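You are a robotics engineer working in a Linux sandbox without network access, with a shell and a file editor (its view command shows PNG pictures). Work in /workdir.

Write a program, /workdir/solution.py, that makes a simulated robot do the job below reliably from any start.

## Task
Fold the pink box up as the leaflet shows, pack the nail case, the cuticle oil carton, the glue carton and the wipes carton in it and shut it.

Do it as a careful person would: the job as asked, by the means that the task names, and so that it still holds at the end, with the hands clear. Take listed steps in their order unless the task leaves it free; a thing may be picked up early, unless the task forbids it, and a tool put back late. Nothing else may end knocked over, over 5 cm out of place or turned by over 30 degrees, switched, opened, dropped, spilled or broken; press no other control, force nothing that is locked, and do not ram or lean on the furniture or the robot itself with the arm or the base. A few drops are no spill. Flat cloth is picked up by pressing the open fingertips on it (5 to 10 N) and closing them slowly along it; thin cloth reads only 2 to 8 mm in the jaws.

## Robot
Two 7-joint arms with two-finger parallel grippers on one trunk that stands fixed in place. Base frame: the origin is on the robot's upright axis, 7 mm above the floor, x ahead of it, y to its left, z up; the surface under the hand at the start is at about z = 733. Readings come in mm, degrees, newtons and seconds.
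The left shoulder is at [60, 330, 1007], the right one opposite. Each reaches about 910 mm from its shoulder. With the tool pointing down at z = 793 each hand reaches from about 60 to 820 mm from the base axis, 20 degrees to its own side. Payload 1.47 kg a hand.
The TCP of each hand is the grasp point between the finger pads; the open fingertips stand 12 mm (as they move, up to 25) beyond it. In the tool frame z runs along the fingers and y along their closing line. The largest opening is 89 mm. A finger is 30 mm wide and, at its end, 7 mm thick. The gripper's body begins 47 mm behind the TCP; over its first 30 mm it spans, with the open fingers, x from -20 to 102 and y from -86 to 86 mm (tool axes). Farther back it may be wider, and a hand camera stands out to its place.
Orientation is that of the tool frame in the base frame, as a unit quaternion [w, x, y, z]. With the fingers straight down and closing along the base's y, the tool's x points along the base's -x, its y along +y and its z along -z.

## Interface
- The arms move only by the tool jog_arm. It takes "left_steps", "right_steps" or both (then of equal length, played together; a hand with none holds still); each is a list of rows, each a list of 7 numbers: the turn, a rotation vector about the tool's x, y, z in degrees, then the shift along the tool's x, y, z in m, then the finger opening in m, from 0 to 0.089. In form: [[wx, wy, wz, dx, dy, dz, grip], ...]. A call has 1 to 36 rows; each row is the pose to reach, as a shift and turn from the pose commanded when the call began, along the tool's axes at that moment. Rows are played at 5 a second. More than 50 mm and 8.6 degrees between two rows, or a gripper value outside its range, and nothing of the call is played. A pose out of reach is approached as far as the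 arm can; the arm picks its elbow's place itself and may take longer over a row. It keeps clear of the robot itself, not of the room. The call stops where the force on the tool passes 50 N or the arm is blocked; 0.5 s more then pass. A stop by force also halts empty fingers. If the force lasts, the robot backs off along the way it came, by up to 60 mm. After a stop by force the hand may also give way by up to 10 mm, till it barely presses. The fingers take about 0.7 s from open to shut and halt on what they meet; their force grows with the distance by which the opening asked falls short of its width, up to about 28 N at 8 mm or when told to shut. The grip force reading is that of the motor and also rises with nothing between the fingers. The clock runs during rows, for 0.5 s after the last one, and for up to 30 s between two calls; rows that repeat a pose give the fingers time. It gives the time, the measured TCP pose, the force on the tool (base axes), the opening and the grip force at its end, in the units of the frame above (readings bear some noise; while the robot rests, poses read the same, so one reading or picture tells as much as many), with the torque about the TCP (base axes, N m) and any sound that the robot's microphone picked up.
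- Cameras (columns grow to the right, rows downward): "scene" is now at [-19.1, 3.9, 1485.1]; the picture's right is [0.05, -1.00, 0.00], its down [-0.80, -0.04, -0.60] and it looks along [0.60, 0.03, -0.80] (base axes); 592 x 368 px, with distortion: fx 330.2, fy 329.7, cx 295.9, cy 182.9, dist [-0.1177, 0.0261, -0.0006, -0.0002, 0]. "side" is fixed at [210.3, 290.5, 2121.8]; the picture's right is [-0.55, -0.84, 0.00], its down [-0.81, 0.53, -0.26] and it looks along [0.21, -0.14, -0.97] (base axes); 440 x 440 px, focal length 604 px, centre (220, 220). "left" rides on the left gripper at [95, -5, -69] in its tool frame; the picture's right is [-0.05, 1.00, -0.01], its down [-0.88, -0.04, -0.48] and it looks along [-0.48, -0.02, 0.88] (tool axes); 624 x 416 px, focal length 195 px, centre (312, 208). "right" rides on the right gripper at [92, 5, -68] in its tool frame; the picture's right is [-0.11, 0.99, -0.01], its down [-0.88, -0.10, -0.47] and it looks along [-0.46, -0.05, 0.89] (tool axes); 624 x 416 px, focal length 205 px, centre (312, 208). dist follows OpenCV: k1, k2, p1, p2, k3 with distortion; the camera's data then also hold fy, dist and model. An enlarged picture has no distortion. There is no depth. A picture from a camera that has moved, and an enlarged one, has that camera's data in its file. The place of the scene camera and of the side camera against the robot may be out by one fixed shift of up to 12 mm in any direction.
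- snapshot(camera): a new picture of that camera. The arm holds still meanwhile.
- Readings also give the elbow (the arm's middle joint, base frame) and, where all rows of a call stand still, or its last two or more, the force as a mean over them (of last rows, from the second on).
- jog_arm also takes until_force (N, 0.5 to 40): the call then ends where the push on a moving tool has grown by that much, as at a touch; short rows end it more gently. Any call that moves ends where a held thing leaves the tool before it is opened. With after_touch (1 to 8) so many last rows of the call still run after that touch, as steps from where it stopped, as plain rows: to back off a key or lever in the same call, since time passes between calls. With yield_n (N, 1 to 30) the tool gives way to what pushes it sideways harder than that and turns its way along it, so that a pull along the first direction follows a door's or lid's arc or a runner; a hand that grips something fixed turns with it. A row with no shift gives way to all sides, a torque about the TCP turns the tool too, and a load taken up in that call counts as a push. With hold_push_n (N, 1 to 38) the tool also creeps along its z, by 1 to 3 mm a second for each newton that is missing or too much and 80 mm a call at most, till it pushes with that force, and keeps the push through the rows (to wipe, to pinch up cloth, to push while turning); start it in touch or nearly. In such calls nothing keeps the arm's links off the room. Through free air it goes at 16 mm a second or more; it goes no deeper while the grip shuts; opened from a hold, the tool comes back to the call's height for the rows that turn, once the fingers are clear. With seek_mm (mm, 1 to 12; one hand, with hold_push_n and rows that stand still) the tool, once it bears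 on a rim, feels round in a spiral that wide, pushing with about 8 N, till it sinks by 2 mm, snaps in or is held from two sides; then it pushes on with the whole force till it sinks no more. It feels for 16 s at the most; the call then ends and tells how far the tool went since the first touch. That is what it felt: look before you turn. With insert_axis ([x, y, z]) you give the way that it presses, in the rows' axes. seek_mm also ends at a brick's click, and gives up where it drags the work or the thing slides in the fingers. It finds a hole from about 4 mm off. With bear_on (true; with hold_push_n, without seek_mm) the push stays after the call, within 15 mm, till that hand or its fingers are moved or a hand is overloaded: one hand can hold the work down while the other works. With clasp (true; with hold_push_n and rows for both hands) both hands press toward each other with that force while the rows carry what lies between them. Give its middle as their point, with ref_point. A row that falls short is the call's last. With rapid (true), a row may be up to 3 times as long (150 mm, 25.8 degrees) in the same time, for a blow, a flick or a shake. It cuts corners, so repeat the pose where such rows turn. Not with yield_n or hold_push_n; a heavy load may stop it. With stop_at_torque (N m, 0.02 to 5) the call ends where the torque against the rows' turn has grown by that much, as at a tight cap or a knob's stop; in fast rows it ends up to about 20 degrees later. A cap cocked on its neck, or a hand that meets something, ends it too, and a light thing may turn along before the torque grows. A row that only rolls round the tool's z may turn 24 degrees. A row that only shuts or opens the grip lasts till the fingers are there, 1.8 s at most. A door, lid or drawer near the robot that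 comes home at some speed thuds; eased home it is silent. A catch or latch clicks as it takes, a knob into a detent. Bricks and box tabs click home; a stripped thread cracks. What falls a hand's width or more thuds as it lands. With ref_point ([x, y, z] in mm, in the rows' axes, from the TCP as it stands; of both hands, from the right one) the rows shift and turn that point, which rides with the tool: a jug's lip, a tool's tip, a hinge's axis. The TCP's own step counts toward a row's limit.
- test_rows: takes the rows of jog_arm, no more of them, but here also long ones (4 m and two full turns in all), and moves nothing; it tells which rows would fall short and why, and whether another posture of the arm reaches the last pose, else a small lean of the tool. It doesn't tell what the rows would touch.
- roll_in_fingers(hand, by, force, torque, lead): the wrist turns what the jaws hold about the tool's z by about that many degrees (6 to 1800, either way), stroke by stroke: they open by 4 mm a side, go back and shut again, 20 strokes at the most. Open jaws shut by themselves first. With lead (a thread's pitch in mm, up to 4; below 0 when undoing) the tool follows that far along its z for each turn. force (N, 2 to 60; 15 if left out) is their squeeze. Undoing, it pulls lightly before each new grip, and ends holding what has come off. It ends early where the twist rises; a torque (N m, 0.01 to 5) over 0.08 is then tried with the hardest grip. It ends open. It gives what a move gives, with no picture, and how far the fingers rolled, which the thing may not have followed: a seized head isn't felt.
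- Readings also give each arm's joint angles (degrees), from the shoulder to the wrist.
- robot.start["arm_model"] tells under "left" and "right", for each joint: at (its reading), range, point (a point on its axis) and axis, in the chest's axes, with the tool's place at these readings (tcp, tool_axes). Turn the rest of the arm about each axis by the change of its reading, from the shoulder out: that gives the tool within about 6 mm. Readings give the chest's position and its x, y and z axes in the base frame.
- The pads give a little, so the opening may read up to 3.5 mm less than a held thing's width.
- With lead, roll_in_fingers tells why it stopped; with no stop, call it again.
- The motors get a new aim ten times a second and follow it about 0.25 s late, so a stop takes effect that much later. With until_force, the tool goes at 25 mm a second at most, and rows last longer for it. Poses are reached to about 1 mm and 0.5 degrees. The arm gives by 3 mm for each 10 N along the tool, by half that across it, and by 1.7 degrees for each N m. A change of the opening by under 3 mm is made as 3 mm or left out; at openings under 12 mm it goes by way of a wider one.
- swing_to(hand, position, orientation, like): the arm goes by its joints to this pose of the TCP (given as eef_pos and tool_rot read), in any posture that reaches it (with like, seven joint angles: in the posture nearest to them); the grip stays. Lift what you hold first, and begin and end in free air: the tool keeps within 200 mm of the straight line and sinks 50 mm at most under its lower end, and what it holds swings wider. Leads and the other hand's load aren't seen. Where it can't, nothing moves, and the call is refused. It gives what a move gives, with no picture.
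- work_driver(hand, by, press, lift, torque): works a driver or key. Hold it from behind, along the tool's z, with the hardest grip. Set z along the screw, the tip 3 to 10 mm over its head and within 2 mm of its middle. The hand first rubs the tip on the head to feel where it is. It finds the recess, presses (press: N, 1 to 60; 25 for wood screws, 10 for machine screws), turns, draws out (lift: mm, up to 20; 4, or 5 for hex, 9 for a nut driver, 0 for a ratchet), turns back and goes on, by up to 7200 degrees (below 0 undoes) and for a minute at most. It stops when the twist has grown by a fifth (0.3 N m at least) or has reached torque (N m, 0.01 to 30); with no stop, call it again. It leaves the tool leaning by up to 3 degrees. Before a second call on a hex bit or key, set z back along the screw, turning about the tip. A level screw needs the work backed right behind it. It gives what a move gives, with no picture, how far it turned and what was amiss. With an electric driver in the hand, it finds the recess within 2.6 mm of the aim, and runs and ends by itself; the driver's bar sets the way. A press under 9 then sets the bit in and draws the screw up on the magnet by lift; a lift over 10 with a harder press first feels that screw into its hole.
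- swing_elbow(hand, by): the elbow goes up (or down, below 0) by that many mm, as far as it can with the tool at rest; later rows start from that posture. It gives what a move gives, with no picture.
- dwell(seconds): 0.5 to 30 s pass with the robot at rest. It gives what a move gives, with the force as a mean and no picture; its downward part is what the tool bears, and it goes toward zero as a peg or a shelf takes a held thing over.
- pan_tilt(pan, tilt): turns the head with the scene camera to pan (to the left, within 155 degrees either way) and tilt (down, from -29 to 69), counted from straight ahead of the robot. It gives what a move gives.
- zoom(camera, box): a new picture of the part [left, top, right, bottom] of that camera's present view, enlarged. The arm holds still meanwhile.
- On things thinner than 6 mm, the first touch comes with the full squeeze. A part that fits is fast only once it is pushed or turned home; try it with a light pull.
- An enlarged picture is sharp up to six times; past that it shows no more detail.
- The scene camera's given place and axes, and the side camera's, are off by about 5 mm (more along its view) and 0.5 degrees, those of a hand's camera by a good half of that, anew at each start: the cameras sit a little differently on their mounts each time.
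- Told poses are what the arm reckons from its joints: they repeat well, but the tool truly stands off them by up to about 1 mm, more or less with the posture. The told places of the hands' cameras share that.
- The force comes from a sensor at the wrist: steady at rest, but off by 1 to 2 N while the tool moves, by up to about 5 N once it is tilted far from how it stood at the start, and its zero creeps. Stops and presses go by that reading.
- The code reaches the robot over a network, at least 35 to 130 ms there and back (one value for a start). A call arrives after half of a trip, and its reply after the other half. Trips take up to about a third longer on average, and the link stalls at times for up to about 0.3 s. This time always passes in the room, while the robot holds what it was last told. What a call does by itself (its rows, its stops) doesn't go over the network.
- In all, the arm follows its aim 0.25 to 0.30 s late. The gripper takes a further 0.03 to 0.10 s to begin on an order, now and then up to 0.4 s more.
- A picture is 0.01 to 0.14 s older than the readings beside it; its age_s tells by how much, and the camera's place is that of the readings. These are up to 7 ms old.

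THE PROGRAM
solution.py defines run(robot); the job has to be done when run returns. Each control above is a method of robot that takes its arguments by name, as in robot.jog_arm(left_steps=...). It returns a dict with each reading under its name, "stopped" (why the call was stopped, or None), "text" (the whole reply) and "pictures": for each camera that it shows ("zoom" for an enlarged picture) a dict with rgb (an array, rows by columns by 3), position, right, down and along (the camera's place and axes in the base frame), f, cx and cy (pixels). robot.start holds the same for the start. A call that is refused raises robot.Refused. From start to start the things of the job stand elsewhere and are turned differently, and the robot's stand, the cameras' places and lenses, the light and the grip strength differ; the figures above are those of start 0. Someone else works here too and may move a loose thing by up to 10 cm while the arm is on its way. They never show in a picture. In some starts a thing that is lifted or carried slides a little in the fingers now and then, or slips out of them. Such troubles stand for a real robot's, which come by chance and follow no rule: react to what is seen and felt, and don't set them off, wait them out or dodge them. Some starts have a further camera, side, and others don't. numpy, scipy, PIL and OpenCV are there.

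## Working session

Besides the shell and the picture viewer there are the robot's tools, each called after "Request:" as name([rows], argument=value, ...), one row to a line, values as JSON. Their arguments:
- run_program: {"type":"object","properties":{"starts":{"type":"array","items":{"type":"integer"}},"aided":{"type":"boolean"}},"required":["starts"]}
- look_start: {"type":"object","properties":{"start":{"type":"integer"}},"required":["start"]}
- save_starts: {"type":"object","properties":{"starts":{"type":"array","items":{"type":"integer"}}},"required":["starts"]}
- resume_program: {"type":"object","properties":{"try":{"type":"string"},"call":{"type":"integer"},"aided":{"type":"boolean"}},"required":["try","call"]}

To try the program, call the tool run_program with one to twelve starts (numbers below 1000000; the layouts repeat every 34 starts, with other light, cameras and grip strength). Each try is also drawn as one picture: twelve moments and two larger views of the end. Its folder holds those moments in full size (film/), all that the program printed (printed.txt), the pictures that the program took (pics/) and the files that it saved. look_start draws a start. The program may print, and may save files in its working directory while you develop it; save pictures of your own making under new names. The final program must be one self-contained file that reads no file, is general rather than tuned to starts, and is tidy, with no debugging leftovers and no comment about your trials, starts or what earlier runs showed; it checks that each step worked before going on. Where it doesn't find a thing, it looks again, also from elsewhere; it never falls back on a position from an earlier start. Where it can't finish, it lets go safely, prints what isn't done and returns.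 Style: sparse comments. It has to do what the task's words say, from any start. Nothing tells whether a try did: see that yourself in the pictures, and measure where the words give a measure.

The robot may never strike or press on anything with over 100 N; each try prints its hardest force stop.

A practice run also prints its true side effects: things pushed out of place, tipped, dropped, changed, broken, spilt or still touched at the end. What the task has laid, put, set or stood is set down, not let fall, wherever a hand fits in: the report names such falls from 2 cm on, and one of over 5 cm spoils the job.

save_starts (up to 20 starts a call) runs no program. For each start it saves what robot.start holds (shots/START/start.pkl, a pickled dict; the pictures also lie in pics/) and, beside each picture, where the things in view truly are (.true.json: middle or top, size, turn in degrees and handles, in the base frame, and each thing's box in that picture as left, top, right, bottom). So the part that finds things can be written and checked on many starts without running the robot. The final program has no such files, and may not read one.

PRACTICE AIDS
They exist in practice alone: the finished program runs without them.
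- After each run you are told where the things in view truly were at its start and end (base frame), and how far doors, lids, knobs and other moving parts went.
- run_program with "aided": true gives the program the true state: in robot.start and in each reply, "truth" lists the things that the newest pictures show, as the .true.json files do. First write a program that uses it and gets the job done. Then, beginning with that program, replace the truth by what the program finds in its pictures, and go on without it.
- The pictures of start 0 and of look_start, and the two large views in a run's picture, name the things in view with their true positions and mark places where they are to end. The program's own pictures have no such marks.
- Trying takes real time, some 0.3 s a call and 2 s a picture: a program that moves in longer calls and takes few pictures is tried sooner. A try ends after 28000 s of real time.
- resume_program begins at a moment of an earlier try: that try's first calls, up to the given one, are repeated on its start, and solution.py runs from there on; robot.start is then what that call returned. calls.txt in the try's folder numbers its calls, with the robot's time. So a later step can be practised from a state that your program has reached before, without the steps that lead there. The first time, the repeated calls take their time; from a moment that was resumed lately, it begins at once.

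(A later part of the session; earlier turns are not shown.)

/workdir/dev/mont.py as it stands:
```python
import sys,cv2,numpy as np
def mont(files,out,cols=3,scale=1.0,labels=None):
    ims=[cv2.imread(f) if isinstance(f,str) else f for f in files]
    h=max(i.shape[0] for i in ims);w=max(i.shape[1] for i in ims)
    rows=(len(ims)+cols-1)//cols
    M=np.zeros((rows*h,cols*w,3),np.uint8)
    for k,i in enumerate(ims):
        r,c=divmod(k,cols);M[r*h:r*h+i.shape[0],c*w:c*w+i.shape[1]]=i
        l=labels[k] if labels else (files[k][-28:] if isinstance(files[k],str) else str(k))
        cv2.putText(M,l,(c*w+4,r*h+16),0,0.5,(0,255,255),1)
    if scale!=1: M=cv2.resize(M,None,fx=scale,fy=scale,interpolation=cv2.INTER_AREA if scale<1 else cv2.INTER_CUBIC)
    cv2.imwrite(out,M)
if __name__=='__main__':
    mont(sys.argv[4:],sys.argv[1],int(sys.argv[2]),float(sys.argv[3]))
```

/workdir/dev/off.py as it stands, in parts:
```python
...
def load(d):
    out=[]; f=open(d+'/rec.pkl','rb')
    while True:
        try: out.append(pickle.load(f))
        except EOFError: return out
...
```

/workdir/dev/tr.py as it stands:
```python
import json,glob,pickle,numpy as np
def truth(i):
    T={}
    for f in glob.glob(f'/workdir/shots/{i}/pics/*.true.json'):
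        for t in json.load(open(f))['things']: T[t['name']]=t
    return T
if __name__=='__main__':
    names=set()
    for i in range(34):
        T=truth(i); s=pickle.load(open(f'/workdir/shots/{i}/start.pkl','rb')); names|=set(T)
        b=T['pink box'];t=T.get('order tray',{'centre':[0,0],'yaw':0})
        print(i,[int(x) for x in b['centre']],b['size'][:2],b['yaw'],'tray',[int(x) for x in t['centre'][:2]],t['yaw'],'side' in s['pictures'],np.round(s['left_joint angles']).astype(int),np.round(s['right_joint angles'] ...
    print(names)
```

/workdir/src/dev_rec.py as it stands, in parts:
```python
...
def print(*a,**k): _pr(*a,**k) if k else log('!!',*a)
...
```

```bash
cd /workdir && cat src/8_lid.py src/9_run.py src/dev_rec.py
```

```text
class Lid(Walls):
    LENGTH, FLAP = FLAP_V - LID_V, FLAP_END - FLAP_V

    @staticmethod
    def on_lid(back, lid, along, flap=0, beyond=0):
        """A point on the outer face of the lid, or of its flap."""
        def ray(angle):
            return vec(0, *sincos(angle)[::-1])

        point = vec(0, WALL_V, 1.5) + 48 * ray(back) + along * ray(back + lid) - 1.5 * ray(back + lid + 90)
        return point + beyond * ray(back + lid + flap)

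    def behind_lid(self, point, lean, overlap=0):
        """The open hand with its rear pad at this point."""
        R = self.box.R @ rot(X, -lean) @ frame(-Z, X)
        return self.box.at(*point) - R @ vec(0, -OPEN / 2, tip(OPEN) - overlap), R, OPEN

    def hook(self, point):
        hand, (p, R, _) = self.left, self.behind_lid(point, 40, 14)
        hand.fly(*hand.chain.ease(p + 30 * self.box.v + 70 * Z, R, OPEN), over=p[2] + 70)
        hand.move(15, (p + 30 * self.box.v, R), (p,))

    def astride(self, back, s, roll, opening, spot, along, slant=12, dip=0):
        """The hand that comes along the lid from its free end, one finger on either face.

        The inner corner of the outside pad is at `spot`, counted from the hinge of wing s
        outwards and towards the lid's inner face. The hand rolls about that hinge.
        """
        box, u = self.box, s * X
        _, d, n = rot(X, back).T
        corner = vec(0, WALL_V, 1.5) + (48 + along) * d + (WING_U + spot[0]) * u + spot[1] * n
        _, d, n = rot(X, back + dip).T
        sin, cos = sincos(roll)
        across, wide = sin * u + cos * n, cos * u - sin * n
        sin, cos = sincos(slant)
        z, wide = -cos * d - sin * wide, cos * wide - sin * d
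        gap = max(opening, CARD)
        return box.at(*corner + PAD * wide + gap / 2 * across - tip(gap) * z), box.R @ frame(z, s * wide), opening

    def amid_lid(self, back, opening, along=165, depth=-1.5, dip=0):
        return self.astride(back, 1, 0, opening, (-WING_U - PAD, depth), along, 0, dip)

    def look_at_lid(self):
        angles = [(0, 0), (10, 1), (18, 1), (26, 1), (35, 1), (60, 55), (75, 55), (87, 60), (87, 78), (87, 92)]
        angles += [(45, lid) for lid in range(1, 60, 8)]
        flap = min(self.box.angles['flap'], 54)
        self.eyes.look({}, *({'back': back, 'lid': lid, 'flap': 87 if lid > 70 else flap} for back, lid in angles))

    def raise_lid(self):
        """Fold up the back wall. The lid springs back, so it stays leaning on a finger."""
        hand, spot = self.left, (0, 40, CARD)
        if self.lid_in_hand:
            return
        if self.pinned != (self.right, spot):
            self.unpin()
        hand.fly(*hand.chain.ease(self.box.at(0, 250, 260), frame(-Z, self.box.u), OPEN), over=self.height(260))
        self.look_at_lid()
        self.pin(self.right, spot, 36, 28)
        back, lid, flap = (self.box.angles[name] for name in ('back', 'lid', 'flap'))

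        def edge(angle):
            return self.on_lid(angle, lid, self.LENGTH, flap, self.FLAP * (flap < 12))

        if back < 5:
            pose, back = self.walk_under(hand, 1, FLAP_END - WALL_V, 5, 7), 25
            hand.move(20, *[pose(5, 6, -5, roll) for roll in (14, 7, 0)],
                      *[pose(5 + 2 * k, 6 - 0.6 * k, k / 2 - 5, 0, lean=4 * k) for k in range(1, 11)])
        else:
            back = max(5, back - 7)
            self.hook(edge(back))
        hand.move(20, *[self.behind_lid(edge(angle), 40, 14) for angle in np.arange(back + 3, 50, 4)],
                  12, self.amid_lid(54, OPEN), self.amid_lid(58, 50),
                  30, *[self.amid_lid(angle, 50) for angle in range(60, 96, 5)])
        self.rig.wait(3)
        hand.move(20, self.amid_lid(88, 50), self.amid_lid(80, 50))
        self.eyes.look({'back': 76, 'lid': 5}, {'back': 30}, {'back': 12}, {'back': 0})
        self.expect('back', 65, 90)
        for name in [('wing', -1), ('wing', 1), 'flap'] * bool(self.retries):
            self.eyes.look({}, *({name: angle} for angle in (0, 25, 50, 72, 92)))
        self.lid_in_hand = True

    @staticmethod
    def on_wing(angle, radius, off=1.5):
        sin, cos = sincos(angle)
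        return vec(radius * cos + off * sin, radius * sin - off * cos)

    def turn_wing(self, s):
        """Pinch the flat wing and turn it in as far as the fingers can go."""
        hand, start = self.left, self.box.angles['wing', s]

        def pose(angle, opening=0, back=80, radius=10):
            return self.astride(back, s, -angle, opening, self.on_wing(angle, radius), 136)

        hand.move(15, self.astride(80, s, 0, 50, (0, -1.5), 162), *[pose(start, opening) for opening in (30, 15, 0, 0)])
        if not 1.5 < hand.opening < 6:
            raise Failed('the wing is not between the fingers')
        hand.move(*map(pose, (*np.arange(start, 95, 7), 99, 99, 99, *range(99, 49, -7))))
        hand.move(10, pose(50, 0, 72), pose(50, 0, 64), pose(50, 16, 64), (), hand.chain.ease(*pose(50, 16, 64, 52)))
        self.eyes.box = self.box.folded({('wing', s): 51, 'back': 30, 'lid': 1})
        self.lid_in_hand = False

    def wing(self, s):
        """Squeeze the wing flat against the lid, so that it springs back to a right angle."""
        hand, name = self.left, ('wing', s)
        self.raise_lid()
        if self.box.angles[name] < 30:
            self.turn_wing(s)
            self.raise_lid()
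        if self.box.angles[name] > 86:
            return

        def pose(opening, u, along, slant=18):
            return self.astride(80, s, 0, opening, (u, -1.5), along, slant)

        def pinching(angle, opening=None):
            far = self.on_wing(angle, 31)
            near = vec(min(-8, far[0]), -1.5)
            return self.astride(80, s, heading((far - near)[::-1]), opening or norm(far - near), near, 143)

        for gap in (14, 13, 12):
            first = max(self.box.angles[name], 47) - 15
            hand.move(15, pose(50, -9, 165, 12), pose(50, -9, 143), 5, pose(56, -9, 143),
                      pinching(first, 56), (), pinching(first), (), *map(pinching, np.arange(110, first, -9)[::-1]))
            if norm(hand.force) > 10:
                raise Failed('the finger is caught on the wing')
            hand.move(pinching(120), 4, *[pose(opening, -33, 142) for opening in (27, 23, 19, gap, gap)])
            self.rig.wait(3)
            hand.move(3, pose(30, -33, 142), 6, pose(50, -26, 165), pose(50, -45, 165, 0))
            self.eyes.look(*({name: angle} for angle in (91, 78, 62, 46, 28, 0)))
            if not 30 < self.box.angles[name] < 86:
                break
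        self.expect(name, 83, 103)

    def flap(self):
        """Crease the flap only part of the way: its spring is what keeps the lid shut."""
        hand = self.left
        self.raise_lid()

        def pose(angle, opening=0, radius=14, depth=-1.5, back=35):
            sin, cos = sincos(angle)
            return self.amid_lid(back, opening, self.LENGTH + radius * cos - depth * sin, radius * sin + depth * cos, angle)

        start = self.box.angles['flap']
        hand.move(20, *[self.amid_lid(back, 50) for back in range(80, 49, -5)],
                  8, *[pose(start, opening, back=50) for opening in (30, 15, 0, 0)])
        if not 1.5 < hand.opening < 6:
            raise Failed('the flap is not between the fingers')
        hand.move(*[pose(a, back=max(35, 50 - (a - start) / 3)) for a in np.linspace(start, 105, 16)[1:]])
        hand.move(15, *map(pose, range(98, 55, -7)), pose(56, 25, depth=-12), (), pose(56, 25, 70, -12))
        self.lid_in_hand = False
        self.eyes.look(*({'back': back, 'lid': 1, 'flap': flap} for flap in (54, 30) for back in (34, 28, 41)))
        self.expect('flap', 44, 70)
        self.eyes.settle({name: angle for name, angle in self.box.angles.items() if name not in ('back', 'lid')})

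    def shut(self):
        """Push the lid over with the rear finger, and tuck in the flap with the other."""
        hand = self.left
        self.park()
        self.look_at_lid()
        self.pin(self.right, (50, -89.5 + self.retries % 2, 51), 50, 33)
        rest, creased = self.box.angles['back'], self.box.angles['lid']

        def pose(angle, along, lean, upright=90, overlap=0):
            back = min(angle - creased, upright)
            return self.behind_lid(self.on_lid(back, angle - back, along) - PAD * X, lean, overlap)

        def pushing(angle):
            if angle <= 50:
                return pose(angle, self.LENGTH, 40, overlap=14)
            return pose(angle, np.interp(angle, [50, 120, 148], [159, 153, 128]), np.interp(angle, [50, 105], [42, 2]))

        def tucking(angle, tilt, flap):
            sin, cos = sincos(tilt)
            depth, end = OPEN * sin - 1.5, 40 * vec(*sincos(flap))
            beyond = end[1] - (depth - end[0]) * sin / cos if depth > end[0] else depth * end[1] / end[0]
            along = self.LENGTH + 1.6 + beyond - OPEN * cos
            return pose(angle, along, 180 - angle - tilt, np.interp(angle, [148, 180], [86, 88]))

        start = rest + creased
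        if start < 50:
            self.hook(self.on_lid(rest, creased, self.LENGTH) - PAD * X)
        else:
            hand.fly(*pushing(min(start, 150) - 12), over=self.height(290))
        hand.move(*map(pushing, np.arange(min(start, 140), 148, 4)))
        for stage in ((148, 28, 50), (148, 34, 66), (148, 38, 82), (148, 40, 100), (150, 33, 102),
                      (153, 27, 104), (157, 21, 108), (163, 15, 116), (167, 15, 116), (170, 15, 114)):
            hand.move(5, tucking(*stage), turn=3)
            if norm(hand.force) > 15:
                raise Failed('the lid jams')
        hand.move(5, *[pose(angle, 88, 0, 88) for angle in (173, 177, 181)], (), (), turn=3)
        hand.move(10, (hand.aim[0] + 10 * Z,), (hand.aim[0] + 100 * Z + 100 * self.box.v,))
        self.unpin()
        self.stand_by(self.right, 0, -190)
        self.rig.wait(8)
        self.eyes.box = self.box.folded({'back': 87, 'lid': 93, 'flap': 86})
        self.look_at_lid()
        if self.box.angles['back'] + self.box.angles['lid'] < 177.5:
            raise Failed('the lid came up again')


# ---------------------------------------------------------------- packing

class Packing(Walls):
    LIFT = 62 * Z

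    def __init__(self, robot):
        super().__init__(robot)
        self.items = things_to_pack()

    def views_round(self, point, span, *hands):
        corners = point + lifted(grid((-span, span), (-span, span)), 0)
        views = [self.eyes.scene] + [self.eyes.snapshot(hand.name) for hand in hands]
        return [self.eyes.zoom(view, corners) for view in views]

    def find_items(self, first):
        """Look for one item, all over the table if need be, then for the others round it."""
        self.unpin()
        self.park(50 * (self.retries % 3) * vec(-1, -1, 0))
        spots = [vec(560, y, self.height(0)) for y in (-150, 250, -500)]
        if not any(first.locate(self.views_round(spot, 260, *self.rig.hands), spot, 330, 2)
                   for spot in [first.centre] * (first.centre is not None) + spots):
            raise Failed(f'the {first.name} is nowhere in sight')
        views = self.views_round(first.centre, 200 + 30 * self.retries, *self.rig.hands)
        for item in self.items:
            if not item.packed and not item.locate(views, first.centre, 300, 2) and item.centre is None:
                raise Failed(f'the {item.name} is nowhere in sight')

    def draw_near(self):
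        """Draw the box by its front wall until the right hand can reach into all of it."""
        box, hand, table = self.box, self.right, self.table
        shifts = lifted(grid(range(-150, 51, 10), range(-250, 1, 10)).reshape(-1, 2), 0)
        rim = lifted(grid(np.linspace(-90, 90, 9), np.linspace(-95, 135, 9)), 0).reshape(-1, 3) @ box.R.T + box.origin
        swept = rim + shifts[:, None] * np.linspace(0.2, 1, 8)[:, None, None, None]
        room = np.min([table.clearance(swept) - 22] + [item.distance(swept) - 45 for item in self.items], (0, 1, 3))
        room = np.minimum(room, table.inside(swept[-1]).min(1) - min(15, table.inside(rim).min()))
        stretch = hand.chain.stretch(box.at(35, 48, 35) + shifts, frame(-Z, X))
        shift = shifts[(np.maximum(stretch + 20, 0) + 0.2 * norm(shifts) - 20 * np.minimum(room, 0)).argmin()]
        if norm(shift) < 25:
            return
        self.step_aside(self.left)
        p, R, _ = self.jaws((0, -92, 27), 0, 11)
        hand.fly(p + 40 * Z, R, 40, over=self.height(100))
        if norm(self.eyes.look().box.origin - box.origin) > 6:
            raise Failed('the box was moved')
        hand.move(10, (p,), (p, R, 20), (p, R, 7), (), 8, (p + shift,), (), (None, None, 40), (),
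                  15, (p + shift + 70 * Z,))
        self.eyes.box = Box(box.origin + shift, box.yaw, box.angles)
        self.eyes.look()

    def step_aside(self, hand):
        spot = vec(520, 520 if hand is self.left else -420, 1130)
        if norm(hand.pos - spot) > 20:
            hand.fly(spot, frame(vec(0.4, 0, -1), X), over=self.height(150))

    def plan_carry(self, item):
        """Choose the hand and its orientations at the item and at the item's place in the box."""
        slot, options = self.box.at(*item.slot[:2], 0), []
        for hand, flip, turn, pitch in itertools.product(self.rig.hands, (0, 180), (0, 180), range(-39, 40, 3)):
            grasp = rot(Z, flip) @ frame(-Z, X) @ rot(Y, pitch)
            cost = abs(pitch) + 8 * (hand is self.left)
            for p, yaw in ((item.centre, item.yaw), (slot, self.box.yaw + item.slot[2] + turn)):
                R = rot(Z, yaw) @ grasp
                cost += 5 * max(0, hand.chain.stretch(p + 90 * Z - 17 * R[:, 2], R) - 3)
                cost += (wrap(heading(R[:, 0]) - heading(p - hand.chain.shoulder)) / 60) ** 2
            options.append((cost, hand, grasp, turn))
        return min(options, key=lambda option: option[0])[1:]

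    def grasp_at(self, item, R):
        """The TCP and opening that have the fingers beside the item's long sides, clear of its neighbours."""
        axes = rot(Z, item.yaw).T[:2]
        shifts = np.arange(-18, 19, 2)
        backs = grid(np.linspace(-PAD, PAD, 11), vec(-1, 1) * (item.width / 2 + 12))
        backs = item.centre + (backs + shifts[:, None, None, None] * vec(1, 0)) @ axes
        room = np.min([other.distance(backs) for other in self.items if other is not item], (0, 2))
        best = (np.minimum(room.min(1), 10) - 0.15 * abs(shifts)).argmax()
        gaps = np.clip(room[best] / 2, 2.5, 6)
        p = item.centre + vec(shifts[best], (gaps[1] - gaps[0]) / 2) @ axes - (tip(item.width) - 7) * R[:, 2]
        return vec(*p[:2], self.height(8) - tip(item.width) * R[2, 2] + PAD * abs(R[2, 0])), item.width + gaps.sum()

    def sight(self, item, hand, span=140):
        if not item.locate(self.views_round(item.centre, span - 30, hand), item.centre, span):
            raise Failed(f'the {item.name} is not where it was expected')

    def pick(self, item):
        for _ in range(5):
            hand, grasp, turn = self.plan_carry(item)
            self.step_aside(self.left if hand is self.right else self.right)
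            R, centre, yaw = rot(Z, item.yaw) @ grasp, item.centre, item.yaw
            hand.fly(self.grasp_at(item, R)[0] + 55 * Z, R, item.width + 16, over=self.height(110))
            self.sight(item, hand, 170)
            item.yaw = yaw + wrap(item.yaw - yaw, 180)
            if norm(item.centre - centre) < 12 and abs(item.yaw - yaw) < 10:
                break
        else:
            raise Failed(f'the {item.name} keeps moving')
        R = rot(Z, item.yaw) @ grasp
        p, opening = self.grasp_at(item, R)
        hand.move(15, (p + 32 * Z, R, opening), ())
        if hand.move(4, (p,), until_force=4):
            if hand.pos[2] > p[2] + max(4, item.usual[2] - 15):
                raise Failed(f'a finger met something above the {item.name}')
            hand.shift(2 * Z)
        for squeeze in (-0.5, 2.8, 6, 9.2, 12.4):
            hand.move((None, None, item.width - squeeze), ())
            if hand.read('gripper_force') > 5:
                break
        else:
            raise Failed(f'the {item.name} is not between the fingers')
        hand.loaded = True
        return hand, turn

    def set_down(self, hand, p):
        """Lower the held item until it rests, and let go if that is about at p."""
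        hand.move(12, (p + 35 * Z,), ())
        hand.move(3, (p - 8 * Z,), until_force=3)
        if hand.pos[2] > p[2] + 11:
            raise Failed('the item met something on its way down')
        hand.release()
        hand.move(12, (p + self.LIFT,), 30, hand.chain.ease(p + 1.5 * self.LIFT, hand.aim[1]))

    def carry(self, item, hand, turn):
        source, R, _ = hand.aim

        def placing():
            spin = rot(Z, self.box.yaw + item.slot[2] + turn - item.yaw)
            return self.box.at(*item.slot[:2], 0) + spin @ (source - item.centre), spin @ R

        try:
            hand.shift(self.LIFT, 12)
            for _ in range(3):
                p, Q = placing()
                hand.move(25, *hand.route(p + self.LIFT, Q))
                self.eyes.look()
                if norm(placing()[0] - p) < 2.5:
                    break
            self.set_down(hand, placing()[0])
        except Failed:
            if hand.loaded:
                hand.fly(source + self.LIFT, R, over=(source + self.LIFT)[2])
                self.set_down(hand, source)
            raise
        item.centre = self.box.at(*item.slot[:2], 0)
        self.sight(item, hand, 100)

    def lies_well(self, item):
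        """Whether the item is clear of the wings and the flap and, at first, also in its own place."""
        u, v, _ = self.box.local(item.corners()).T
        in_place = norm(vec(u.mean(), v.mean()) - item.slot[:2]) < 9
        return abs(u).max() < 78 and -68 < v.min() < v.max() < 87 and (in_place or self.retries > 2)

    def pack(self, item):
        if self.retries:
            self.find_items(item)
        self.eyes.look()
        if self.retries < 4 or not self.lies_well(item):
            self.carry(item, *self.pick(item))
        if not self.lies_well(item):
            raise Failed(f'the {item.name} does not lie in its place')
        item.packed = True


# ---------------------------------------------------------------- the job

class Job(Setup, Lid, Packing):
    def steps(self):
        ends = ((-1, 'near'), (1, 'far'))
        steps = [('find the box', self.survey), ('bring the box into reach', self.slide)]
        steps += [(f'fold up the {end} side wall', self.side, s) for s, end in ends]
        steps += [(f'fold in the {end} back ear', self.ear, s, 1) for s, end in ends[::-1]]
        steps += [(f'fold in the {end} front ear', self.ear, s, -1) for s, end in ends]
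        steps += [('fold up the front wall', self.front_wall), ('roll the inner wall over', self.roll_over)]
        steps += [('fold up the back wall', self.raise_lid)]
        steps += [(f'fold in the {end} wing of the lid', self.wing, s) for s, end in ends[::-1]]
        steps += [('fold in the flap', self.flap), ('find the items', self.find_items, self.items[1])]
        steps += [('bring the box to the items', self.draw_near)]
        steps += [(f'pack the {item.name}', self.pack, item) for item in self.items]
        return steps + [('shut the lid', self.shut), ('move the hands clear', self.park)]

    def attempt(self, step, *arguments):
        for self.retries in range(6):
            try:
                if self.table:
                    self.untwist()
                step(*arguments)
                return True
            except Failed as error:
                print('Trouble:', error)
                self.withdraw()
        return False

    def do(self, steps):
        for done, (_, *step) in enumerate(steps):
            if not self.attempt(*step):
                print('Not done:', '; '.join(title for title, *_ in steps[done:]))
                return
        print('The box is folded, packed and shut.')


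def run(robot):
    job = Job(robot)
    job.do(job.steps())

import pickle,time
np.set_printoptions(precision=1,suppress=True,linewidth=200)
_log=open('log.txt','w')
def log(*a): print(*a,file=_log,flush=True)
class Rec:
    def __init__(s,robot):
        s.r=robot; s.start=robot.start; s.Refused=robot.Refused; s.f=open('rec.pkl','wb'); s.T={}; s.fresh={}; s.n=0; s.put('start',{},s.start)
    def put(s,name,kw,r):
        r['n']=s.n; pickle.dump((name,kw,r),s.f); s.f.flush()
        if r.get('truth'): s.fresh={t['name']:t for t in r['truth']}; s.T.update(s.fresh)
        if r.get('stopped'): log('  stopped:',r['stopped'][:260])
    def __getattr__(s,name):
        def f(**kw):
            r=getattr(s.r,name)(**kw); s.n+=1; s.put(name,kw,r); return r
        return f
NAMES={'left side':('side',-1),'right side':('side',1),'left back ear':('ear',-1,1),'right back ear':('ear',1,1),'left front ear':('ear',-1,-1),'right front ear':('ear',1,-1),'front wall':'front','wall top':'top','inner wall':'inner','back wall':'back','lid':'lid','left lid wing':('wing',-1),'right lid wing':('wing',1),'lid flap':'flap'}
SH=lambda k:''.join(w[0] for w in k.upper().split()) if ' ' in k else 'LID'
_look=Eyes.look
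def look(s,*g):
    t=time.process_time(); old=s.box; fit=_look(s,*g); r=s.rig.robot; b=s.box; T=r.T.get('pink box')
    a=' '.join(f"{SH(k)}={b.angles[n]:.0f}"+(f"/{r.T['pink box '+k]['now']:.0f}" if 'pink box '+k in r.T else '') for k,n in NAMES.items() if abs(b.angles[n]-old.angles[n])>2.5)
    e=(b.origin+1.5*Z-T['centre'],round(float(b.yaw-T['yaw']),1)) if T else (b.origin,round(float(b.yaw),1))
    bad=fit.support()<.42 or (T and (abs(e[0]).max()>2.5 or abs(e[1])>1.2))
    if a or bad or norm(b.origin-old.origin)>2.5: log(f' look#{r.n}'+' BAD'*bool(bad)+' MOVED'*bool(norm(b.origin-old.origin)>28),*e,f'moved {norm(b.origin-old.origin):.0f} sup {fit.support():.2f} cpu {time.process_time()-t:.1f}',a)
    return fit
Eyes.look=look
_loc=Item.locate
def locate(s,views,around,span,needed=1):
    ok=_loc(s,views,around,span,needed); t=REC.T.get(s.name)
    if ok and t:
        e=np.r_[(s.centre-t['centre'])@rot(Z,s.yaw)[:,:2],wrap(s.yaw-t['yaw']-90*(s.name[0]=='n'),180),s.length-max(t['size'][:2]),s.width-min(t['size'][:2])]
        if abs(e*(1,1,1,.4,.7)).max()>(3 if span<200 else 8): log(f' see#{REC.n}',s.name[:4],e)
    return ok
Item.locate=locate
_att=Job.attempt
def attempt(s,step,*a):
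    k=[(x[1],x[2:]) for x in s.steps()].index((step,a)); n=REC.n; e=s.eyes
    log(f"== {step.__name__}{[getattr(x,'name',x) for x in a] or ''} #{n} t{s.rig.reply['time_s']:.0f}",*[int(v) for v in (*s.box.origin[:2],s.box.yaw)]*(step.__name__ in('slide','raise_lid','shut')))
    if k>1: pickle.dump(dict(k=k,start={x:s.rig.robot.start[x] for x in('arm_model',)},cams={x:(c.error,c.white) for x,c in e.cameras.items()},box=(s.box.origin,s.box.yaw,s.box.angles),scene=e.scene.data,table={**s.table.__dict__,'room':np.float16(s.table.room)},
        pinned=s.pinned and (s.pinned[0].name,s.pinned[1]),lid=s.lid_in_hand,settled=e.settled,hands=[(h.aim,h.press) for h in s.rig.hands],items=[{x:y for x,y in i.__dict__.items() if x in('centre','yaw','length','width','packed')} for i in s.items],T=REC.T),open(f'state{n}.pkl','wb'))
    return _att(s,step,*a)
Job.attempt=attempt
_pr=print
def print(*a,**k): _pr(*a,**k) if k else log('!!',*a)
def resumed(robot,path,n):
    S=pickle.load(open(path,'rb')); robot.start.update(S['start']); robot.start['pictures']={'scene':S['scene']}; j=Job(REC); e=j.eyes; REC.n=n; REC.T={**S['T'],**REC.T}
    for x,c in e.cameras.items(): c.error,c.white=S['cams'][x]
    e.box=Box(*S['box']); e.scene=e.view('scene',S['scene']); j.table=Table.__new__(Table); j.table.__dict__=S['table']; j.table.room=np.float32(j.table.room); j.lid_in_hand=S['lid']; e.settled=S.get('settled',set())
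    if S['k']>9: e.settle({'front':89.5,'top':82,'inner':97})
    j.pinned=S['pinned'] and (getattr(j,S['pinned'][0]),S['pinned'][1])
    for h,x in zip(j.rig.hands,S['hands']): h.aim,h.press=x
    for i,x in zip(j.items,S['items']): i.__dict__.update(x)
    return j,S['k']
RESUME=UPTO=None
def run(robot):
    global REC
    if RESUME and 'left_eef_pos' not in robot.start: robot.start.update(robot.dwell(seconds=0.5)); extra=1
    else: extra=0
    REC=Rec(robot)
    j,k=resumed(robot,f'/workdir/runs/{RESUME[0]}/state{RESUME[1]}.pkl',RESUME[1]+extra) if RESUME else (Job(REC),0)
    j.do(j.steps()[k:UPTO and k+UPTO])
def begin(robot,tr,state,n):
    global REC
    if 'left_eef_pos' not in robot.start: robot.start.update(robot.dwell(seconds=0.5)); n+=1
    REC=Rec(robot); j,k=resumed(robot,f'/workdir/runs/{tr}/state{state}.pkl',n); T=REC.T
    if state!=n:
        j.eyes.box=Box(vec(*T['pink box']['centre'][:2],j.box.origin[2]),T['pink box']['yaw'],{**j.box.angles,**{v:T['pink box '+x]['now'] for x,v in NAMES.items() if 'pink box '+x in T}})
        for h in j.rig.hands: h.aim=(h.pos,h.R,h.opening*(h.opening>5))
    return j
def st(j,m,*k): log(m,*[f"{h.name[0]} {np.int32(j.box.local(h.pos).round())} g{h.opening:.0f}/{float(h.read('gripper_force')):.0f} F{np.int32((h.force@j.box.R).round())}" for h in j.rig.hands],*['%.0f'%REC.T['pink box '+x]['now'] for x in k])
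```

```bash
cd /workdir && cat runs/071_start54/log.txt | sed -n '/find_items/,$p' | cut -c1-220; cat dev/calls.py; cat dev/ti2.py; python3 dev/calls.py 071_start54 270 320 2>&1 | cut -c1-200
```

```text
== find_items['cuticle oil carton'] #249 t435
== draw_near #261 t442
== pack['nail case'] #270 t459
  stopped: stopped in row 10 (right hand): the force on the tool changed by as much as was asked; the commanded pose now lies on the row's line, as far along as the tool got
!! Trouble: the item slipped out of the fingers
 see#302 nail [ -9.9  -0.4  -0.1 -19.4  -1.4]
 see#315 nail [140.4  -4.7 -66.8 -17.  -14.6]
!! Trouble: the nail case is not where it was expected
 see#347 nail [139.2  -3.9 -67.  -16.5 -14.8]
!! Trouble: the nail case is not where it was expected
 see#379 nail [127.   54.8  87.1 -14.1 -18.4]
!! Trouble: the nail case is not where it was expected
== pack['cuticle oil carton'] #406 t581
  stopped: stopped in row 14 (right hand): the force on the tool changed by as much as was asked; the commanded pose now lies on the row's line, as far along as the tool got
== pack['glue carton'] #430 t608
  stopped: stopped in row 15 (right hand): the force on the tool changed by as much as was asked; the commanded pose now lies on the row's line, as far along as the tool got
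== pack['wipes carton'] #453 t631
  stopped: stopped in row 15 (right hand): the force on the tool changed by as much as was asked; the commanded pose now lies on the row's line, as far along as the tool got
== shut #476 t654 477 146 13
  stopped: stopped in row 1 (left hand): the held thing left the tool; the commanded pose is now the measured one
== park #508 t710
!! The box is folded, packed and shut.
import sys,pickle,glob,numpy as np
from scipy.spatial.transform import Rotation
d=sorted(glob.glob(f'/workdir/runs/{sys.argv[1]}*'))[0]; a,b=int(sys.argv[2]),int(sys.argv[3]); keys=sys.argv[4:] 
f=open(d+'/rec.pkl','rb'); T={}; i=-1
I=lambda v:' '.join('%.0f'%x for x in v)
while True:
    try: n,kw,r=pickle.load(f)
    except EOFError: break
    i=r.get('n',i+1)
    T.update({t['name']:t for t in r.get('truth',[])})
    if not a<=i<=b or n in('snapshot','zoom'): continue
    B=T['pink box']; R=Rotation.from_euler('z',B['yaw'],degrees=True).as_matrix(); c=np.array(B['centre'])-[0,0,1.5]
    o=' '.join((k[0].upper()+str(len(v))) if k.endswith('steps') else k[:4] for k,v in kw.items() if k not in('insert_axis',))
    s=f"{i} {n[:3]} {o} t{r['time_s']:.0f} box {c[0]:.1f} {c[1]:.1f} {c[2]:.1f} {B['yaw']:.1f}"
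    for h in('left','right'): s+=f" |{h[0]} {I((np.array(r[h+'_eef_pos'])-c)@R)} g{r[h+'_opening']:.0f} F {I(np.array(r[h+'_wrist_force'])@R)}"
    s+=' '+' '.join('%.0f'%T.get('pink box '+k,{'now':-99})['now'] for k in keys)
    print(s,(r.get('stopped') or '')[:70])
# replays every group of zoom views of runs through Item.locate
exec(open('/workdir/dev/ti.py').read().split("if __name__")[0])
def groups(V):
    k=[v.kind for v in V]
    for i in range(len(V)):
        if k[i:i+5]==['sl','sr','zs','zl','zr']: yield V[i+2:i+5]
        elif k[i:i+3] in(['sr','zs','zr'],['sl','zs','zl']): yield V[i+1:i+3]
if __name__=='__main__':
  for tag in sys.argv[1:]:
    eyes,V=calibrated(tag)
    for G in groups(V):
        T=G[0].T; lv=eyes.box.origin[2]; out=[]
        for it in things_to_pack():
            t=T[it.name]; c=vec(*t['centre'][:2],lv); LOG.clear()
            if not all(v.shows(v.project(c),30) for v in G[-1:]): continue
            ok=it.locate(G,c,200,len(G)-1)
            if not ok: out.append(f'{it.name[:4]} MISS {[round(r[0]) for r,n in LOG]}'); continue
            r,n=[(r,n) for r,n in LOG if r[1][0]==it.centre[0]][0]
            e=np.r_[(it.centre-c)@rot(Z,it.yaw)[:,:2],wrap(it.yaw-t['yaw']-90*(it.name[0]=='n'),180),it.length-max(t['size'][:2]),it.width-min(t['size'][:2])]
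            out.append(f'{it.name[:4]} {" ".join("%.0f"%x for x in e)} c{r[0]:.0f} n{n}')
        print(tag,G[0].n,len(G),' | '.join(out))
274 jog R9 t462 box 477.0 146.0 744.5 13.0 |l 127 353 386 g25 F 0 -0 0 |r -30 -334 86 g66 F -0 -0 1  
278 jog R3 t464 box 477.0 146.0 744.5 13.0 |l 127 353 386 g25 F 0 -0 0 |r -27 -334 63 g62 F -0 -0 1  
279 jog R8 unti t466 box 477.0 146.0 744.5 13.0 |l 127 353 386 g25 F -0 -1 0 |r -27 -333 31 g62 F -0 0 0  
280 jog R2 t467 box 477.0 146.0 744.5 13.0 |l 127 353 386 g25 F 0 -0 0 |r -27 -333 31 g50 F 0 0 0  
281 jog R2 t468 box 477.0 146.0 744.5 13.0 |l 127 353 386 g25 F 0 -0 0 |r -27 -333 31 g49 F 0 0 1  
282 jog R6 t470 box 477.0 146.0 744.5 13.0 |l 127 353 386 g25 F 0 -0 -0 |r -28 -334 93 g49 F -0 -0 0  
283 jog R16 t474 box 477.0 146.0 744.5 13.0 |l 127 353 386 g25 F 0 -0 0 |r -34 32 92 g49 F 0 -0 0  
287 jog R4 t476 box 477.0 146.0 744.5 13.0 |l 127 353 386 g25 F 0 -0 0 |r -35 32 65 g49 F 0 0 1  
288 jog R15 unti t478 box 477.0 146.0 744.5 13.0 |l 127 353 386 g25 F 0 -0 -0 |r -34 33 45 g38 F 0 0 3  stopped in row 10 (right hand): the force on the tool changed by as mu
289 jog L2 t480 box 477.0 146.0 744.5 13.0 |l 128 352 388 g37 F 0 -0 0 |r -35 33 44 g47 F 0 -1 3  
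290 jog R2 t482 box 477.0 146.0 744.5 13.0 |l 128 352 388 g37 F 0 -0 0 |r -35 32 41 g59 F -0 -0 0  
291 jog R6 t483 box 477.0 146.0 744.5 13.0 |l 128 352 388 g37 F 0 -0 0 |r -35 33 140 g59 F -0 0 0  
292 jog L13 R13 t487 box 477.0 146.0 744.5 13.0 |l 62 122 386 g37 F 0 -0 0 |r -50 -364 387 g59 F 0 -0 1  
311 jog L7 t491 box 477.0 146.0 744.5 13.0 |l 126 355 387 g37 F 0 -1 0 |r -50 -364 387 g59 F -0 -0 0  
312 jog R16 t495 box 477.0 146.0 744.5 13.0 |l 127 354 386 g37 F -0 -1 0 |r -39 32 86 g65 F -0 0 0  
316 jog R19 t500 box 477.0 146.0 744.5 13.0 |l 127 354 386 g37 F 0 -1 0 |r -86 -560 387 g65 F -0 -0 1  
317 jog L12 t503 box 477.0 146.0 744.5 13.0 |l 93 81 89 g49 F -0 -1 0 |r -86 -560 387 g65 F -0 -0 0  
```

```bash
cd /workdir && cat > dev/it.py <<'E'
import sys,pickle,glob,numpy as np
d=sorted(glob.glob(f'/workdir/runs/{sys.argv[1]}*'))[0]; a,b=int(sys.argv[2]),int(sys.argv[3]); name=sys.argv[4]
f=open(d+'/rec.pkl','rb'); last=None
while True:
    try: n,kw,r=pickle.load(f)
    except EOFError: break
    i=r['n']
    if not a<=i<=b: continue
    t=[t for t in r.get('truth',[]) if t['name']==name]
    s=str({k:t[0][k] for k in t[0] if k in('centre','yaw','size','tilt')}) if t else None
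    if n in('snapshot','zoom'):
        if s and s!=last: print(i,n,s)
    else: print(i,n,'gf',r['left_gripper_force'],r['right_gripper_force'],'g',r['left_opening'],r['right_opening'],s if s!=last else '', [l for l in r['text'].split('\n') if 'heard' in l])
    last=s or last
E
python3 dev/it.py 071_start54 278 406 'nail case' | cut -c1-220; python3 dev/calls.py 071_start54 317 406 | cut -c1-170
```

```text
278 jog_arm gf 0.1 0.1 g 24.8 61.6 {'centre': [525.0, -186.0, 758.0], 'size': [49.0, 72.0, 19.0], 'yaw': -58.0, 'tilt': 0} []
279 jog_arm gf 0.0 0.1 g 24.8 61.6  []
280 jog_arm gf 0.0 0.0 g 24.8 50.4  []
281 jog_arm gf 0.0 18.3 g 24.8 49.2 {'centre': [524.0, -186.0, 758.0], 'size': [49.0, 72.0, 19.0], 'yaw': -58.0, 'tilt': 0} []
282 jog_arm gf 0.2 17.3 g 24.8 49.2 {'centre': [524.0, -186.0, 820.0], 'size': [49.0, 72.0, 19.0], 'yaw': -58.0, 'tilt': 0} []
283 jog_arm gf 0.1 17.9 g 24.8 49.2 {'centre': [437.0, 168.0, 819.0], 'size': [49.0, 72.0, 19.0], 'yaw': 13.0, 'tilt': 0} []
287 jog_arm gf 0.1 17.7 g 24.8 49.2 {'centre': [436.0, 168.0, 792.0], 'size': [49.0, 72.0, 19.0], 'yaw': 13.0, 'tilt': 0} []
288 jog_arm gf 0.0 0.0 g 24.8 38.0 {'centre': [437.0, 169.0, 757.0], 'size': [49.0, 72.0, 19.0], 'yaw': 13.0, 'tilt': 0} []
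289 jog_arm gf 0.1 0.1 g 36.8 47.2 {'centre': [435.0, 169.0, 757.0], 'size': [49.0, 72.0, 19.0], 'yaw': 13.0, 'tilt': 1} []
290 jog_arm gf 0.0 0.1 g 36.8 59.2 {'centre': [432.0, 168.0, 757.0], 'size': [49.0, 72.0, 19.0], 'yaw': 13.0, 'tilt': 0} []
291 jog_arm gf 0.1 0.2 g 36.8 59.2  []
292 jog_arm gf 0.1 0.1 g 36.8 59.2  []
311 jog_arm gf 0.0 0.1 g 36.8 59.2  []
312 jog_arm gf 0.1 0.0 g 36.8 65.2  []
316 jog_arm gf 0.0 0.0 g 36.8 65.2  []
317 jog_arm gf 0.0 0.1 g 48.8 65.2  []
321 jog_arm gf 0.0 0.1 g 48.8 65.2  []
322 jog_arm gf 0.1 0.0 g 48.8 65.2  []
326 jog_arm gf 0.0 0.0 g 60.8 65.2  []
327 jog_arm gf 0.0 0.1 g 60.8 77.2  []
328 jog_arm gf 0.0 0.0 g 60.8 77.2  []
329 jog_arm gf 0.0 0.0 g 60.8 77.2  []
343 jog_arm gf 0.1 0.0 g 60.8 77.2  []
344 jog_arm gf 0.0 0.1 g 60.8 64.4  []
348 jog_arm gf 0.0 0.0 g 60.8 64.4  []
349 jog_arm gf 0.1 0.1 g 51.6 64.4  []
353 jog_arm gf 0.1 0.0 g 51.6 64.4  []
354 jog_arm gf 0.1 0.1 g 51.6 64.4  []
358 jog_arm gf 0.1 0.0 g 63.6 64.4  []
359 jog_arm gf 0.1 0.0 g 63.6 76.4  []
360 jog_arm gf 0.0 0.1 g 63.6 76.4  []
361 jog_arm gf 0.0 0.1 g 63.6 76.4  []
375 jog_arm gf 0.0 0.0 g 63.6 76.4  []
376 jog_arm gf 0.0 0.1 g 63.6 63.6  []
380 jog_arm gf 0.1 0.1 g 63.6 63.6  []
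381 jog_arm gf 0.1 0.0 g 48.0 63.6  []
385 jog_arm gf 0.1 0.1 g 48.0 63.6  []
386 jog_arm gf 0.0 0.0 g 48.0 63.6  []
390 jog_arm gf 0.1 0.0 g 60.0 63.6  []
391 jog_arm gf 0.0 0.1 g 60.0 75.6  []
392 jog_arm gf 0.0 0.0 g 60.0 75.6  []
393 jog_arm gf 0.0 0.2 g 60.0 75.6  []
317 jog L12 t503 box 477.0 146.0 744.5 13.0 |l 93 81 89 g49 F -0 -1 0 |r -86 -560 387 g65 F -0 -0 0  
321 jog L12 t506 box 477.0 146.0 744.5 13.0 |l 126 355 387 g49 F 0 -1 -0 |r -85 -560 387 g65 F -0 0 1  
322 jog R20 t511 box 477.0 146.0 744.5 13.0 |l 127 354 387 g49 F 0 -1 0 |r -39 32 86 g65 F -0 0 0  
326 jog L2 t512 box 477.0 146.0 744.5 13.0 |l 127 353 388 g61 F 0 -1 0 |r -38 32 86 g65 F 0 0 0  
327 jog R2 t514 box 477.0 146.0 744.5 13.0 |l 127 353 388 g61 F 0 -1 0 |r -38 32 86 g77 F -0 0 0  
328 jog R4 t515 box 477.0 146.0 744.5 13.0 |l 127 353 388 g61 F 0 -1 0 |r -39 32 140 g77 F -0 0 -0  
329 jog L15 R15 t519 box 477.0 146.0 744.5 13.0 |l 2 85 386 g61 F 0 -0 0 |r -110 -401 387 g77 F -1 0 0  
343 jog L8 t523 box 477.0 146.0 744.5 13.0 |l 127 354 387 g61 F 0 -1 0 |r -110 -401 386 g77 F -0 0 0  
344 jog R16 t527 box 477.0 146.0 744.5 13.0 |l 127 354 386 g61 F 0 -0 0 |r -38 32 86 g64 F 0 -0 0  
348 jog R19 t531 box 477.0 146.0 744.5 13.0 |l 127 354 386 g61 F 0 -0 0 |r -85 -560 388 g64 F -0 -0 1  
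349 jog L12 t534 box 477.0 146.0 744.5 13.0 |l 92 81 88 g52 F -0 -1 -0 |r -85 -560 387 g64 F 0 0 1  
353 jog L12 t538 box 477.0 146.0 744.5 13.0 |l 127 354 387 g52 F 0 -1 0 |r -85 -560 387 g64 F -0 -0 0  
354 jog R20 t542 box 477.0 146.0 744.5 13.0 |l 127 354 387 g52 F 0 -1 0 |r -39 32 86 g64 F -0 -0 0  
358 jog L2 t544 box 477.0 146.0 744.5 13.0 |l 128 353 388 g64 F 0 -1 0 |r -38 32 86 g64 F 0 -0 1  
359 jog R2 t545 box 477.0 146.0 744.5 13.0 |l 128 353 388 g64 F 0 -1 0 |r -38 32 86 g76 F 0 0 1  
360 jog R4 t547 box 477.0 146.0 744.5 13.0 |l 128 353 388 g64 F 0 -1 0 |r -39 32 140 g76 F 0 0 0  
361 jog L13 R13 t550 box 477.0 146.0 744.5 13.0 |l 122 160 386 g64 F 0 -1 0 |r 9 -326 387 g76 F -0 -0 0  
375 jog L5 t553 box 477.0 146.0 744.5 13.0 |l 126 354 387 g64 F 0 -1 0 |r 9 -325 387 g76 F -0 -0 0  
376 jog R16 t557 box 477.0 146.0 744.5 13.0 |l 126 354 387 g64 F 0 -0 0 |r -38 32 86 g64 F -0 0 1  
380 jog R19 t562 box 477.0 146.0 744.5 13.0 |l 127 354 387 g64 F 0 -0 0 |r -85 -561 388 g64 F -0 -0 1  
381 jog L12 t565 box 477.0 146.0 744.5 13.0 |l 92 79 89 g48 F 0 -1 0 |r -85 -561 387 g64 F -0 -0 1  
385 jog L12 t568 box 477.0 146.0 744.5 13.0 |l 126 354 386 g48 F 0 -1 0 |r -85 -561 387 g64 F -0 -0 1  
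386 jog R20 t573 box 477.0 146.0 744.5 13.0 |l 126 354 387 g48 F 0 -1 0 |r -39 33 85 g64 F -0 -0 1  
390 jog L2 t574 box 477.0 146.0 744.5 13.0 |l 128 353 387 g60 F 0 -0 -0 |r -38 33 86 g64 F -0 0 1  
391 jog R2 t576 box 477.0 146.0 744.5 13.0 |l 127 353 388 g60 F 0 -0 0 |r -38 33 86 g76 F -0 -0 1  
392 jog R4 t577 box 477.0 146.0 744.5 13.0 |l 128 353 387 g60 F 0 -1 0 |r -39 33 140 g76 F -0 -0 1  
393 jog L13 R13 t581 box 477.0 146.0 744.5 13.0 |l 63 123 386 g60 F 0 -0 0 |r -50 -364 387 g76 F 0 -0 1  
```

```bash
cd /workdir && cat dev/ti.py dev/off.py; ls runs/071_start54/pics | sed -n '1,400p' | awk 'NR>0' | tr '\n' ' ' | cut -c1-200; ls runs/071_start54 | head -40
```

```text
exec(open('/workdir/dev/off.py').read())
E={}
_f=Item.fit; LOG=[]
def f(s,a,b): r=_f(s,a,b); LOG.append((r,len(a))); return r
Item.fit=f
def test(tag,V,T,level,around=None,span=450,needed=2):
    for it in things_to_pack():
        t=T[it.name]; c=vec(*t['centre']); LOG.clear(); ok=it.locate(V,vec(550,-100,level) if around is None else around,span,needed)
        wrong=sorted({(round(r[0]),n,*np.int32(r[1][:2]/10)*10) for r,n in LOG if norm(r[1][:2]-c[:2])>20 and r[0]<45})
        if wrong: print(tag,it.name[:4],'other',np.array(wrong).tolist())
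        if not ok: print(tag,it.name[:4],'MISS',[round(r[0]) for r,n in LOG]); continue
        r=[r for r,n in LOG if r[1][0]==it.centre[0]][0]
        e=np.r_[(it.centre-c)@rot(Z,it.yaw)[:,:2],wrap(it.yaw-t['yaw']-90*(it.name[0]=='n'),180),it.length-max(t['size'][:2]),it.width-min(t['size'][:2]),r[1][5]-t['size'][2],r[1][6]+level-t['foot_top_z'][0],r[0]]
        if abs(e[:3]).max()>4: print(tag,it.name[:4],e)
        else: E.setdefault(it.name,[]).append(e)
def report():
    for k,v in E.items(): print(k[:4],len(v),np.mean(v,0),np.std(v,0),np.max(v,0)[-1:])
if __name__=='__main__':
    for i in range(34):
        eyes,V=shot(i); test(i,V,truth(i),eyes.box.origin[2])
    report()
import sys,time,pickle,glob,os; os.environ['OMP_NUM_THREADS']='1'; sys.path.insert(0,'/workdir/dev')
from tr import truth
from mont import mont
for f in sorted(glob.glob('/workdir/src/[0-9]_*.py')): exec(compile(open(f).read(),f,'exec'))
np.set_printoptions(precision=1,suppress=True,linewidth=200)
def load(d):
    out=[]; f=open(d+'/rec.pkl','rb')
    while True:
        try: out.append(pickle.load(f))
        except EOFError: return out
class Fake:
    Refused=KeyError
    def __init__(s,start): s.start=start
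def views_of(d,upto=None):
    rec=load(d); rig=Rig(Fake(rec[0][2])); eyes=Eyes(rig); V=[]; T={}
    for i,(n,kw,r) in enumerate(rec[:upto]):
        if 'left_eef_pos' in r: rig.reply=r
        T={**T,**{t['name']:t for t in r.get('truth',[])}}
        if n in('snapshot','zoom'):
            v=eyes.view(kw['camera'],list(r['pictures'].values())[0]); v.T=T; v.i=i; v.kind=n; v.reply=rig.reply; V.append(v)
    return eyes,V,rec
def draw(fit,k=2):
    ims=[]; fr=fit.box.frames()
    for view,_,number,marks,pixels,out in fit.sets:
        im=cv2.resize(view.data['rgb'][...,::-1].copy(),None,fx=k,fy=k,interpolation=cv2.INTER_CUBIC)
        n,m,_=fit.box.borders(view.eye,list(PANELS))
        for p in view.project(fit.box.place(n,m,fr)):
            if abs(p).max()<3000: cv2.circle(im,tuple(((p+.5)*k).astype(int).tolist()),1,(255,0,0),-1)
        q=view.project(fit.box.place(number,marks,fr))
        for p,e in zip(pixels,((q-pixels)*out).sum(1)): cv2.circle(im,tuple(((p+.5)*k).astype(int).tolist()),1,(0,200,0) if abs(e)<2.5 else (0,255,255),-1)
        ims.append(im)
    return ims
def shot(i):
    S=pickle.load(open(f'/workdir/shots/{i}/start.pkl','rb')); eyes=Eyes(Rig(Fake(S))); e,o,y=pickle.load(open('/workdir/dev/cal.pkl','rb'))[i]
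    for c,x in zip(eyes.cameras.values(),e): c.error=x
    eyes.box=Box(o,y); return eyes,[eyes.view(k,S['pictures'][k]) for k in eyes.cameras]
def surveyed(d):
    eyes,V,rec=views_of(d); st=int(d.split('start')[1]); T=truth(st%34)['pink box']; T=V[0].T.get('pink box',T)
    eyes.box=Fit(Box(vec(*T['centre'])-Z*1.5,T['yaw']),V[1:11],PANELS,cameras=list(eyes.cameras.values()),reaches=(25,15,7,3)).box
    return eyes,V
def showplan(eyes,V,tb,pl,k=4.):
    xs,ys=np.arange(950,150,-k),np.arange(950,-450,-k); P=lifted(grid(xs,ys),eyes.box.origin[2]); v=V[0]
    im=np.uint8(v.sample(v.rgb,v.project(P)))[...,::-1].copy(); im[tb.clearance(P)<=0]=(0,0,255); im[abs(tb.inside(P))<k*.6]=(0,255,0)
    px=lambda p:np.int32(np.stack([(950-p[...,1])/k,(950-p[...,0])/k],-1)); path=[eyes.box]+pl.path; ok=pl.gain<5
    if not ok:
        for b in path[::3]:
            for q in px(lifted(pl.rim[::2],0)@b.R.T+b.origin): cv2.circle(im,tuple(q.tolist()),0,(255,255,0))
        cv2.polylines(im,[px(c) for c in path[-1].corners()],True,(255,0,0))
    g=path[-1]; b=eyes.box
    return im,'%s c%.0f>%.0f toll%.0f %d,%d,%d'%('ok' if ok else '',pl.judge(b.at(0,80,0)[:2],b.yaw)[1],pl.judge(g.at(0,80,0)[:2],g.yaw)[1],max([0]+[pl.judge(p.at(0,80,0)[:2],p.yaw)[0] for p in path[2:]]),*g.origin[:2],g.yaw)
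NAMES={'left side':('side',-1),'right side':('side',1),'left back ear':('ear',-1,1),'right back ear':('ear',1,1),'left front ear':('ear',-1,-1),'right front ear':('ear',1,-1),'front wall':'front','wall top':'top','inner wall':'inner','back wall':'back','lid':'lid','left lid wing':('wing',-1),'right lid wing':('wing',1),'lid flap':'flap'}
def calibrated(tag):
    """views of a run with the run's own calibration; each has .n, .true (Box)"""
    d=sorted(glob.glob(f'/workdir/runs/{tag}*'))[0]; S=pickle.load(open(sorted(glob.glob(d+'/state*.pkl'),key=os.path.getmtime)[0],'rb')); rec=load(d)
    rig=Rig(Fake({**rec[0][2],**S['start']})); eyes=Eyes(rig); eyes.box=Box(*S['box']); V=[]; T=S['T']
    for x,c in eyes.cameras.items(): c.error,c.white=S['cams'][x]
    for i,(n,kw,r) in enumerate(rec):
        if 'left_eef_pos' in r: rig.reply=r
        T={**T,**{t['name']:t for t in r.get('truth',[])}}
        if n in('snapshot','zoom'):
            v=eyes.view(kw['camera'],list(r['pictures'].values())[0]); v.T=T; v.n=r['n']; v.kind=n[0]+kw['camera'][0]; V.append(v)
            if T: v.true=Box(vec(*T['pink box']['centre'][:2],eyes.box.origin[2]),T['pink box']['yaw'],{'base':0,**{p:T['pink box '+x]['now'] if 'pink box '+x in T else 0 for x,p in NAMES.items()}})
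    return eyes,V
def looks(V): return [V[i:i+3] for i in range(len(V)) if [v.kind for v in V[i:i+3]]==['zs','sl','sr']]
000_left.json 000_left.png 000_right.json 000_right.png 000_scene.json 000_scene.png 000_side.json 000_side.png 005_scene.json 005_scene.png 007_scene.json 007_scene.png 008_left.json 008_left.png 009
calls.txt
film
film.png
log.txt
pics
printed.txt
rec.pkl
solution.py
state100.pkl
state109.pkl
state126.pkl
state135.pkl
state163.pkl
state173.pkl
state199.pkl
state221.pkl
state243.pkl
state249.pkl
state261.pkl
state270.pkl
state36.pkl
state406.pkl
state430.pkl
state453.pkl
state476.pkl
state508.pkl
state68.pkl
state91.pkl
```

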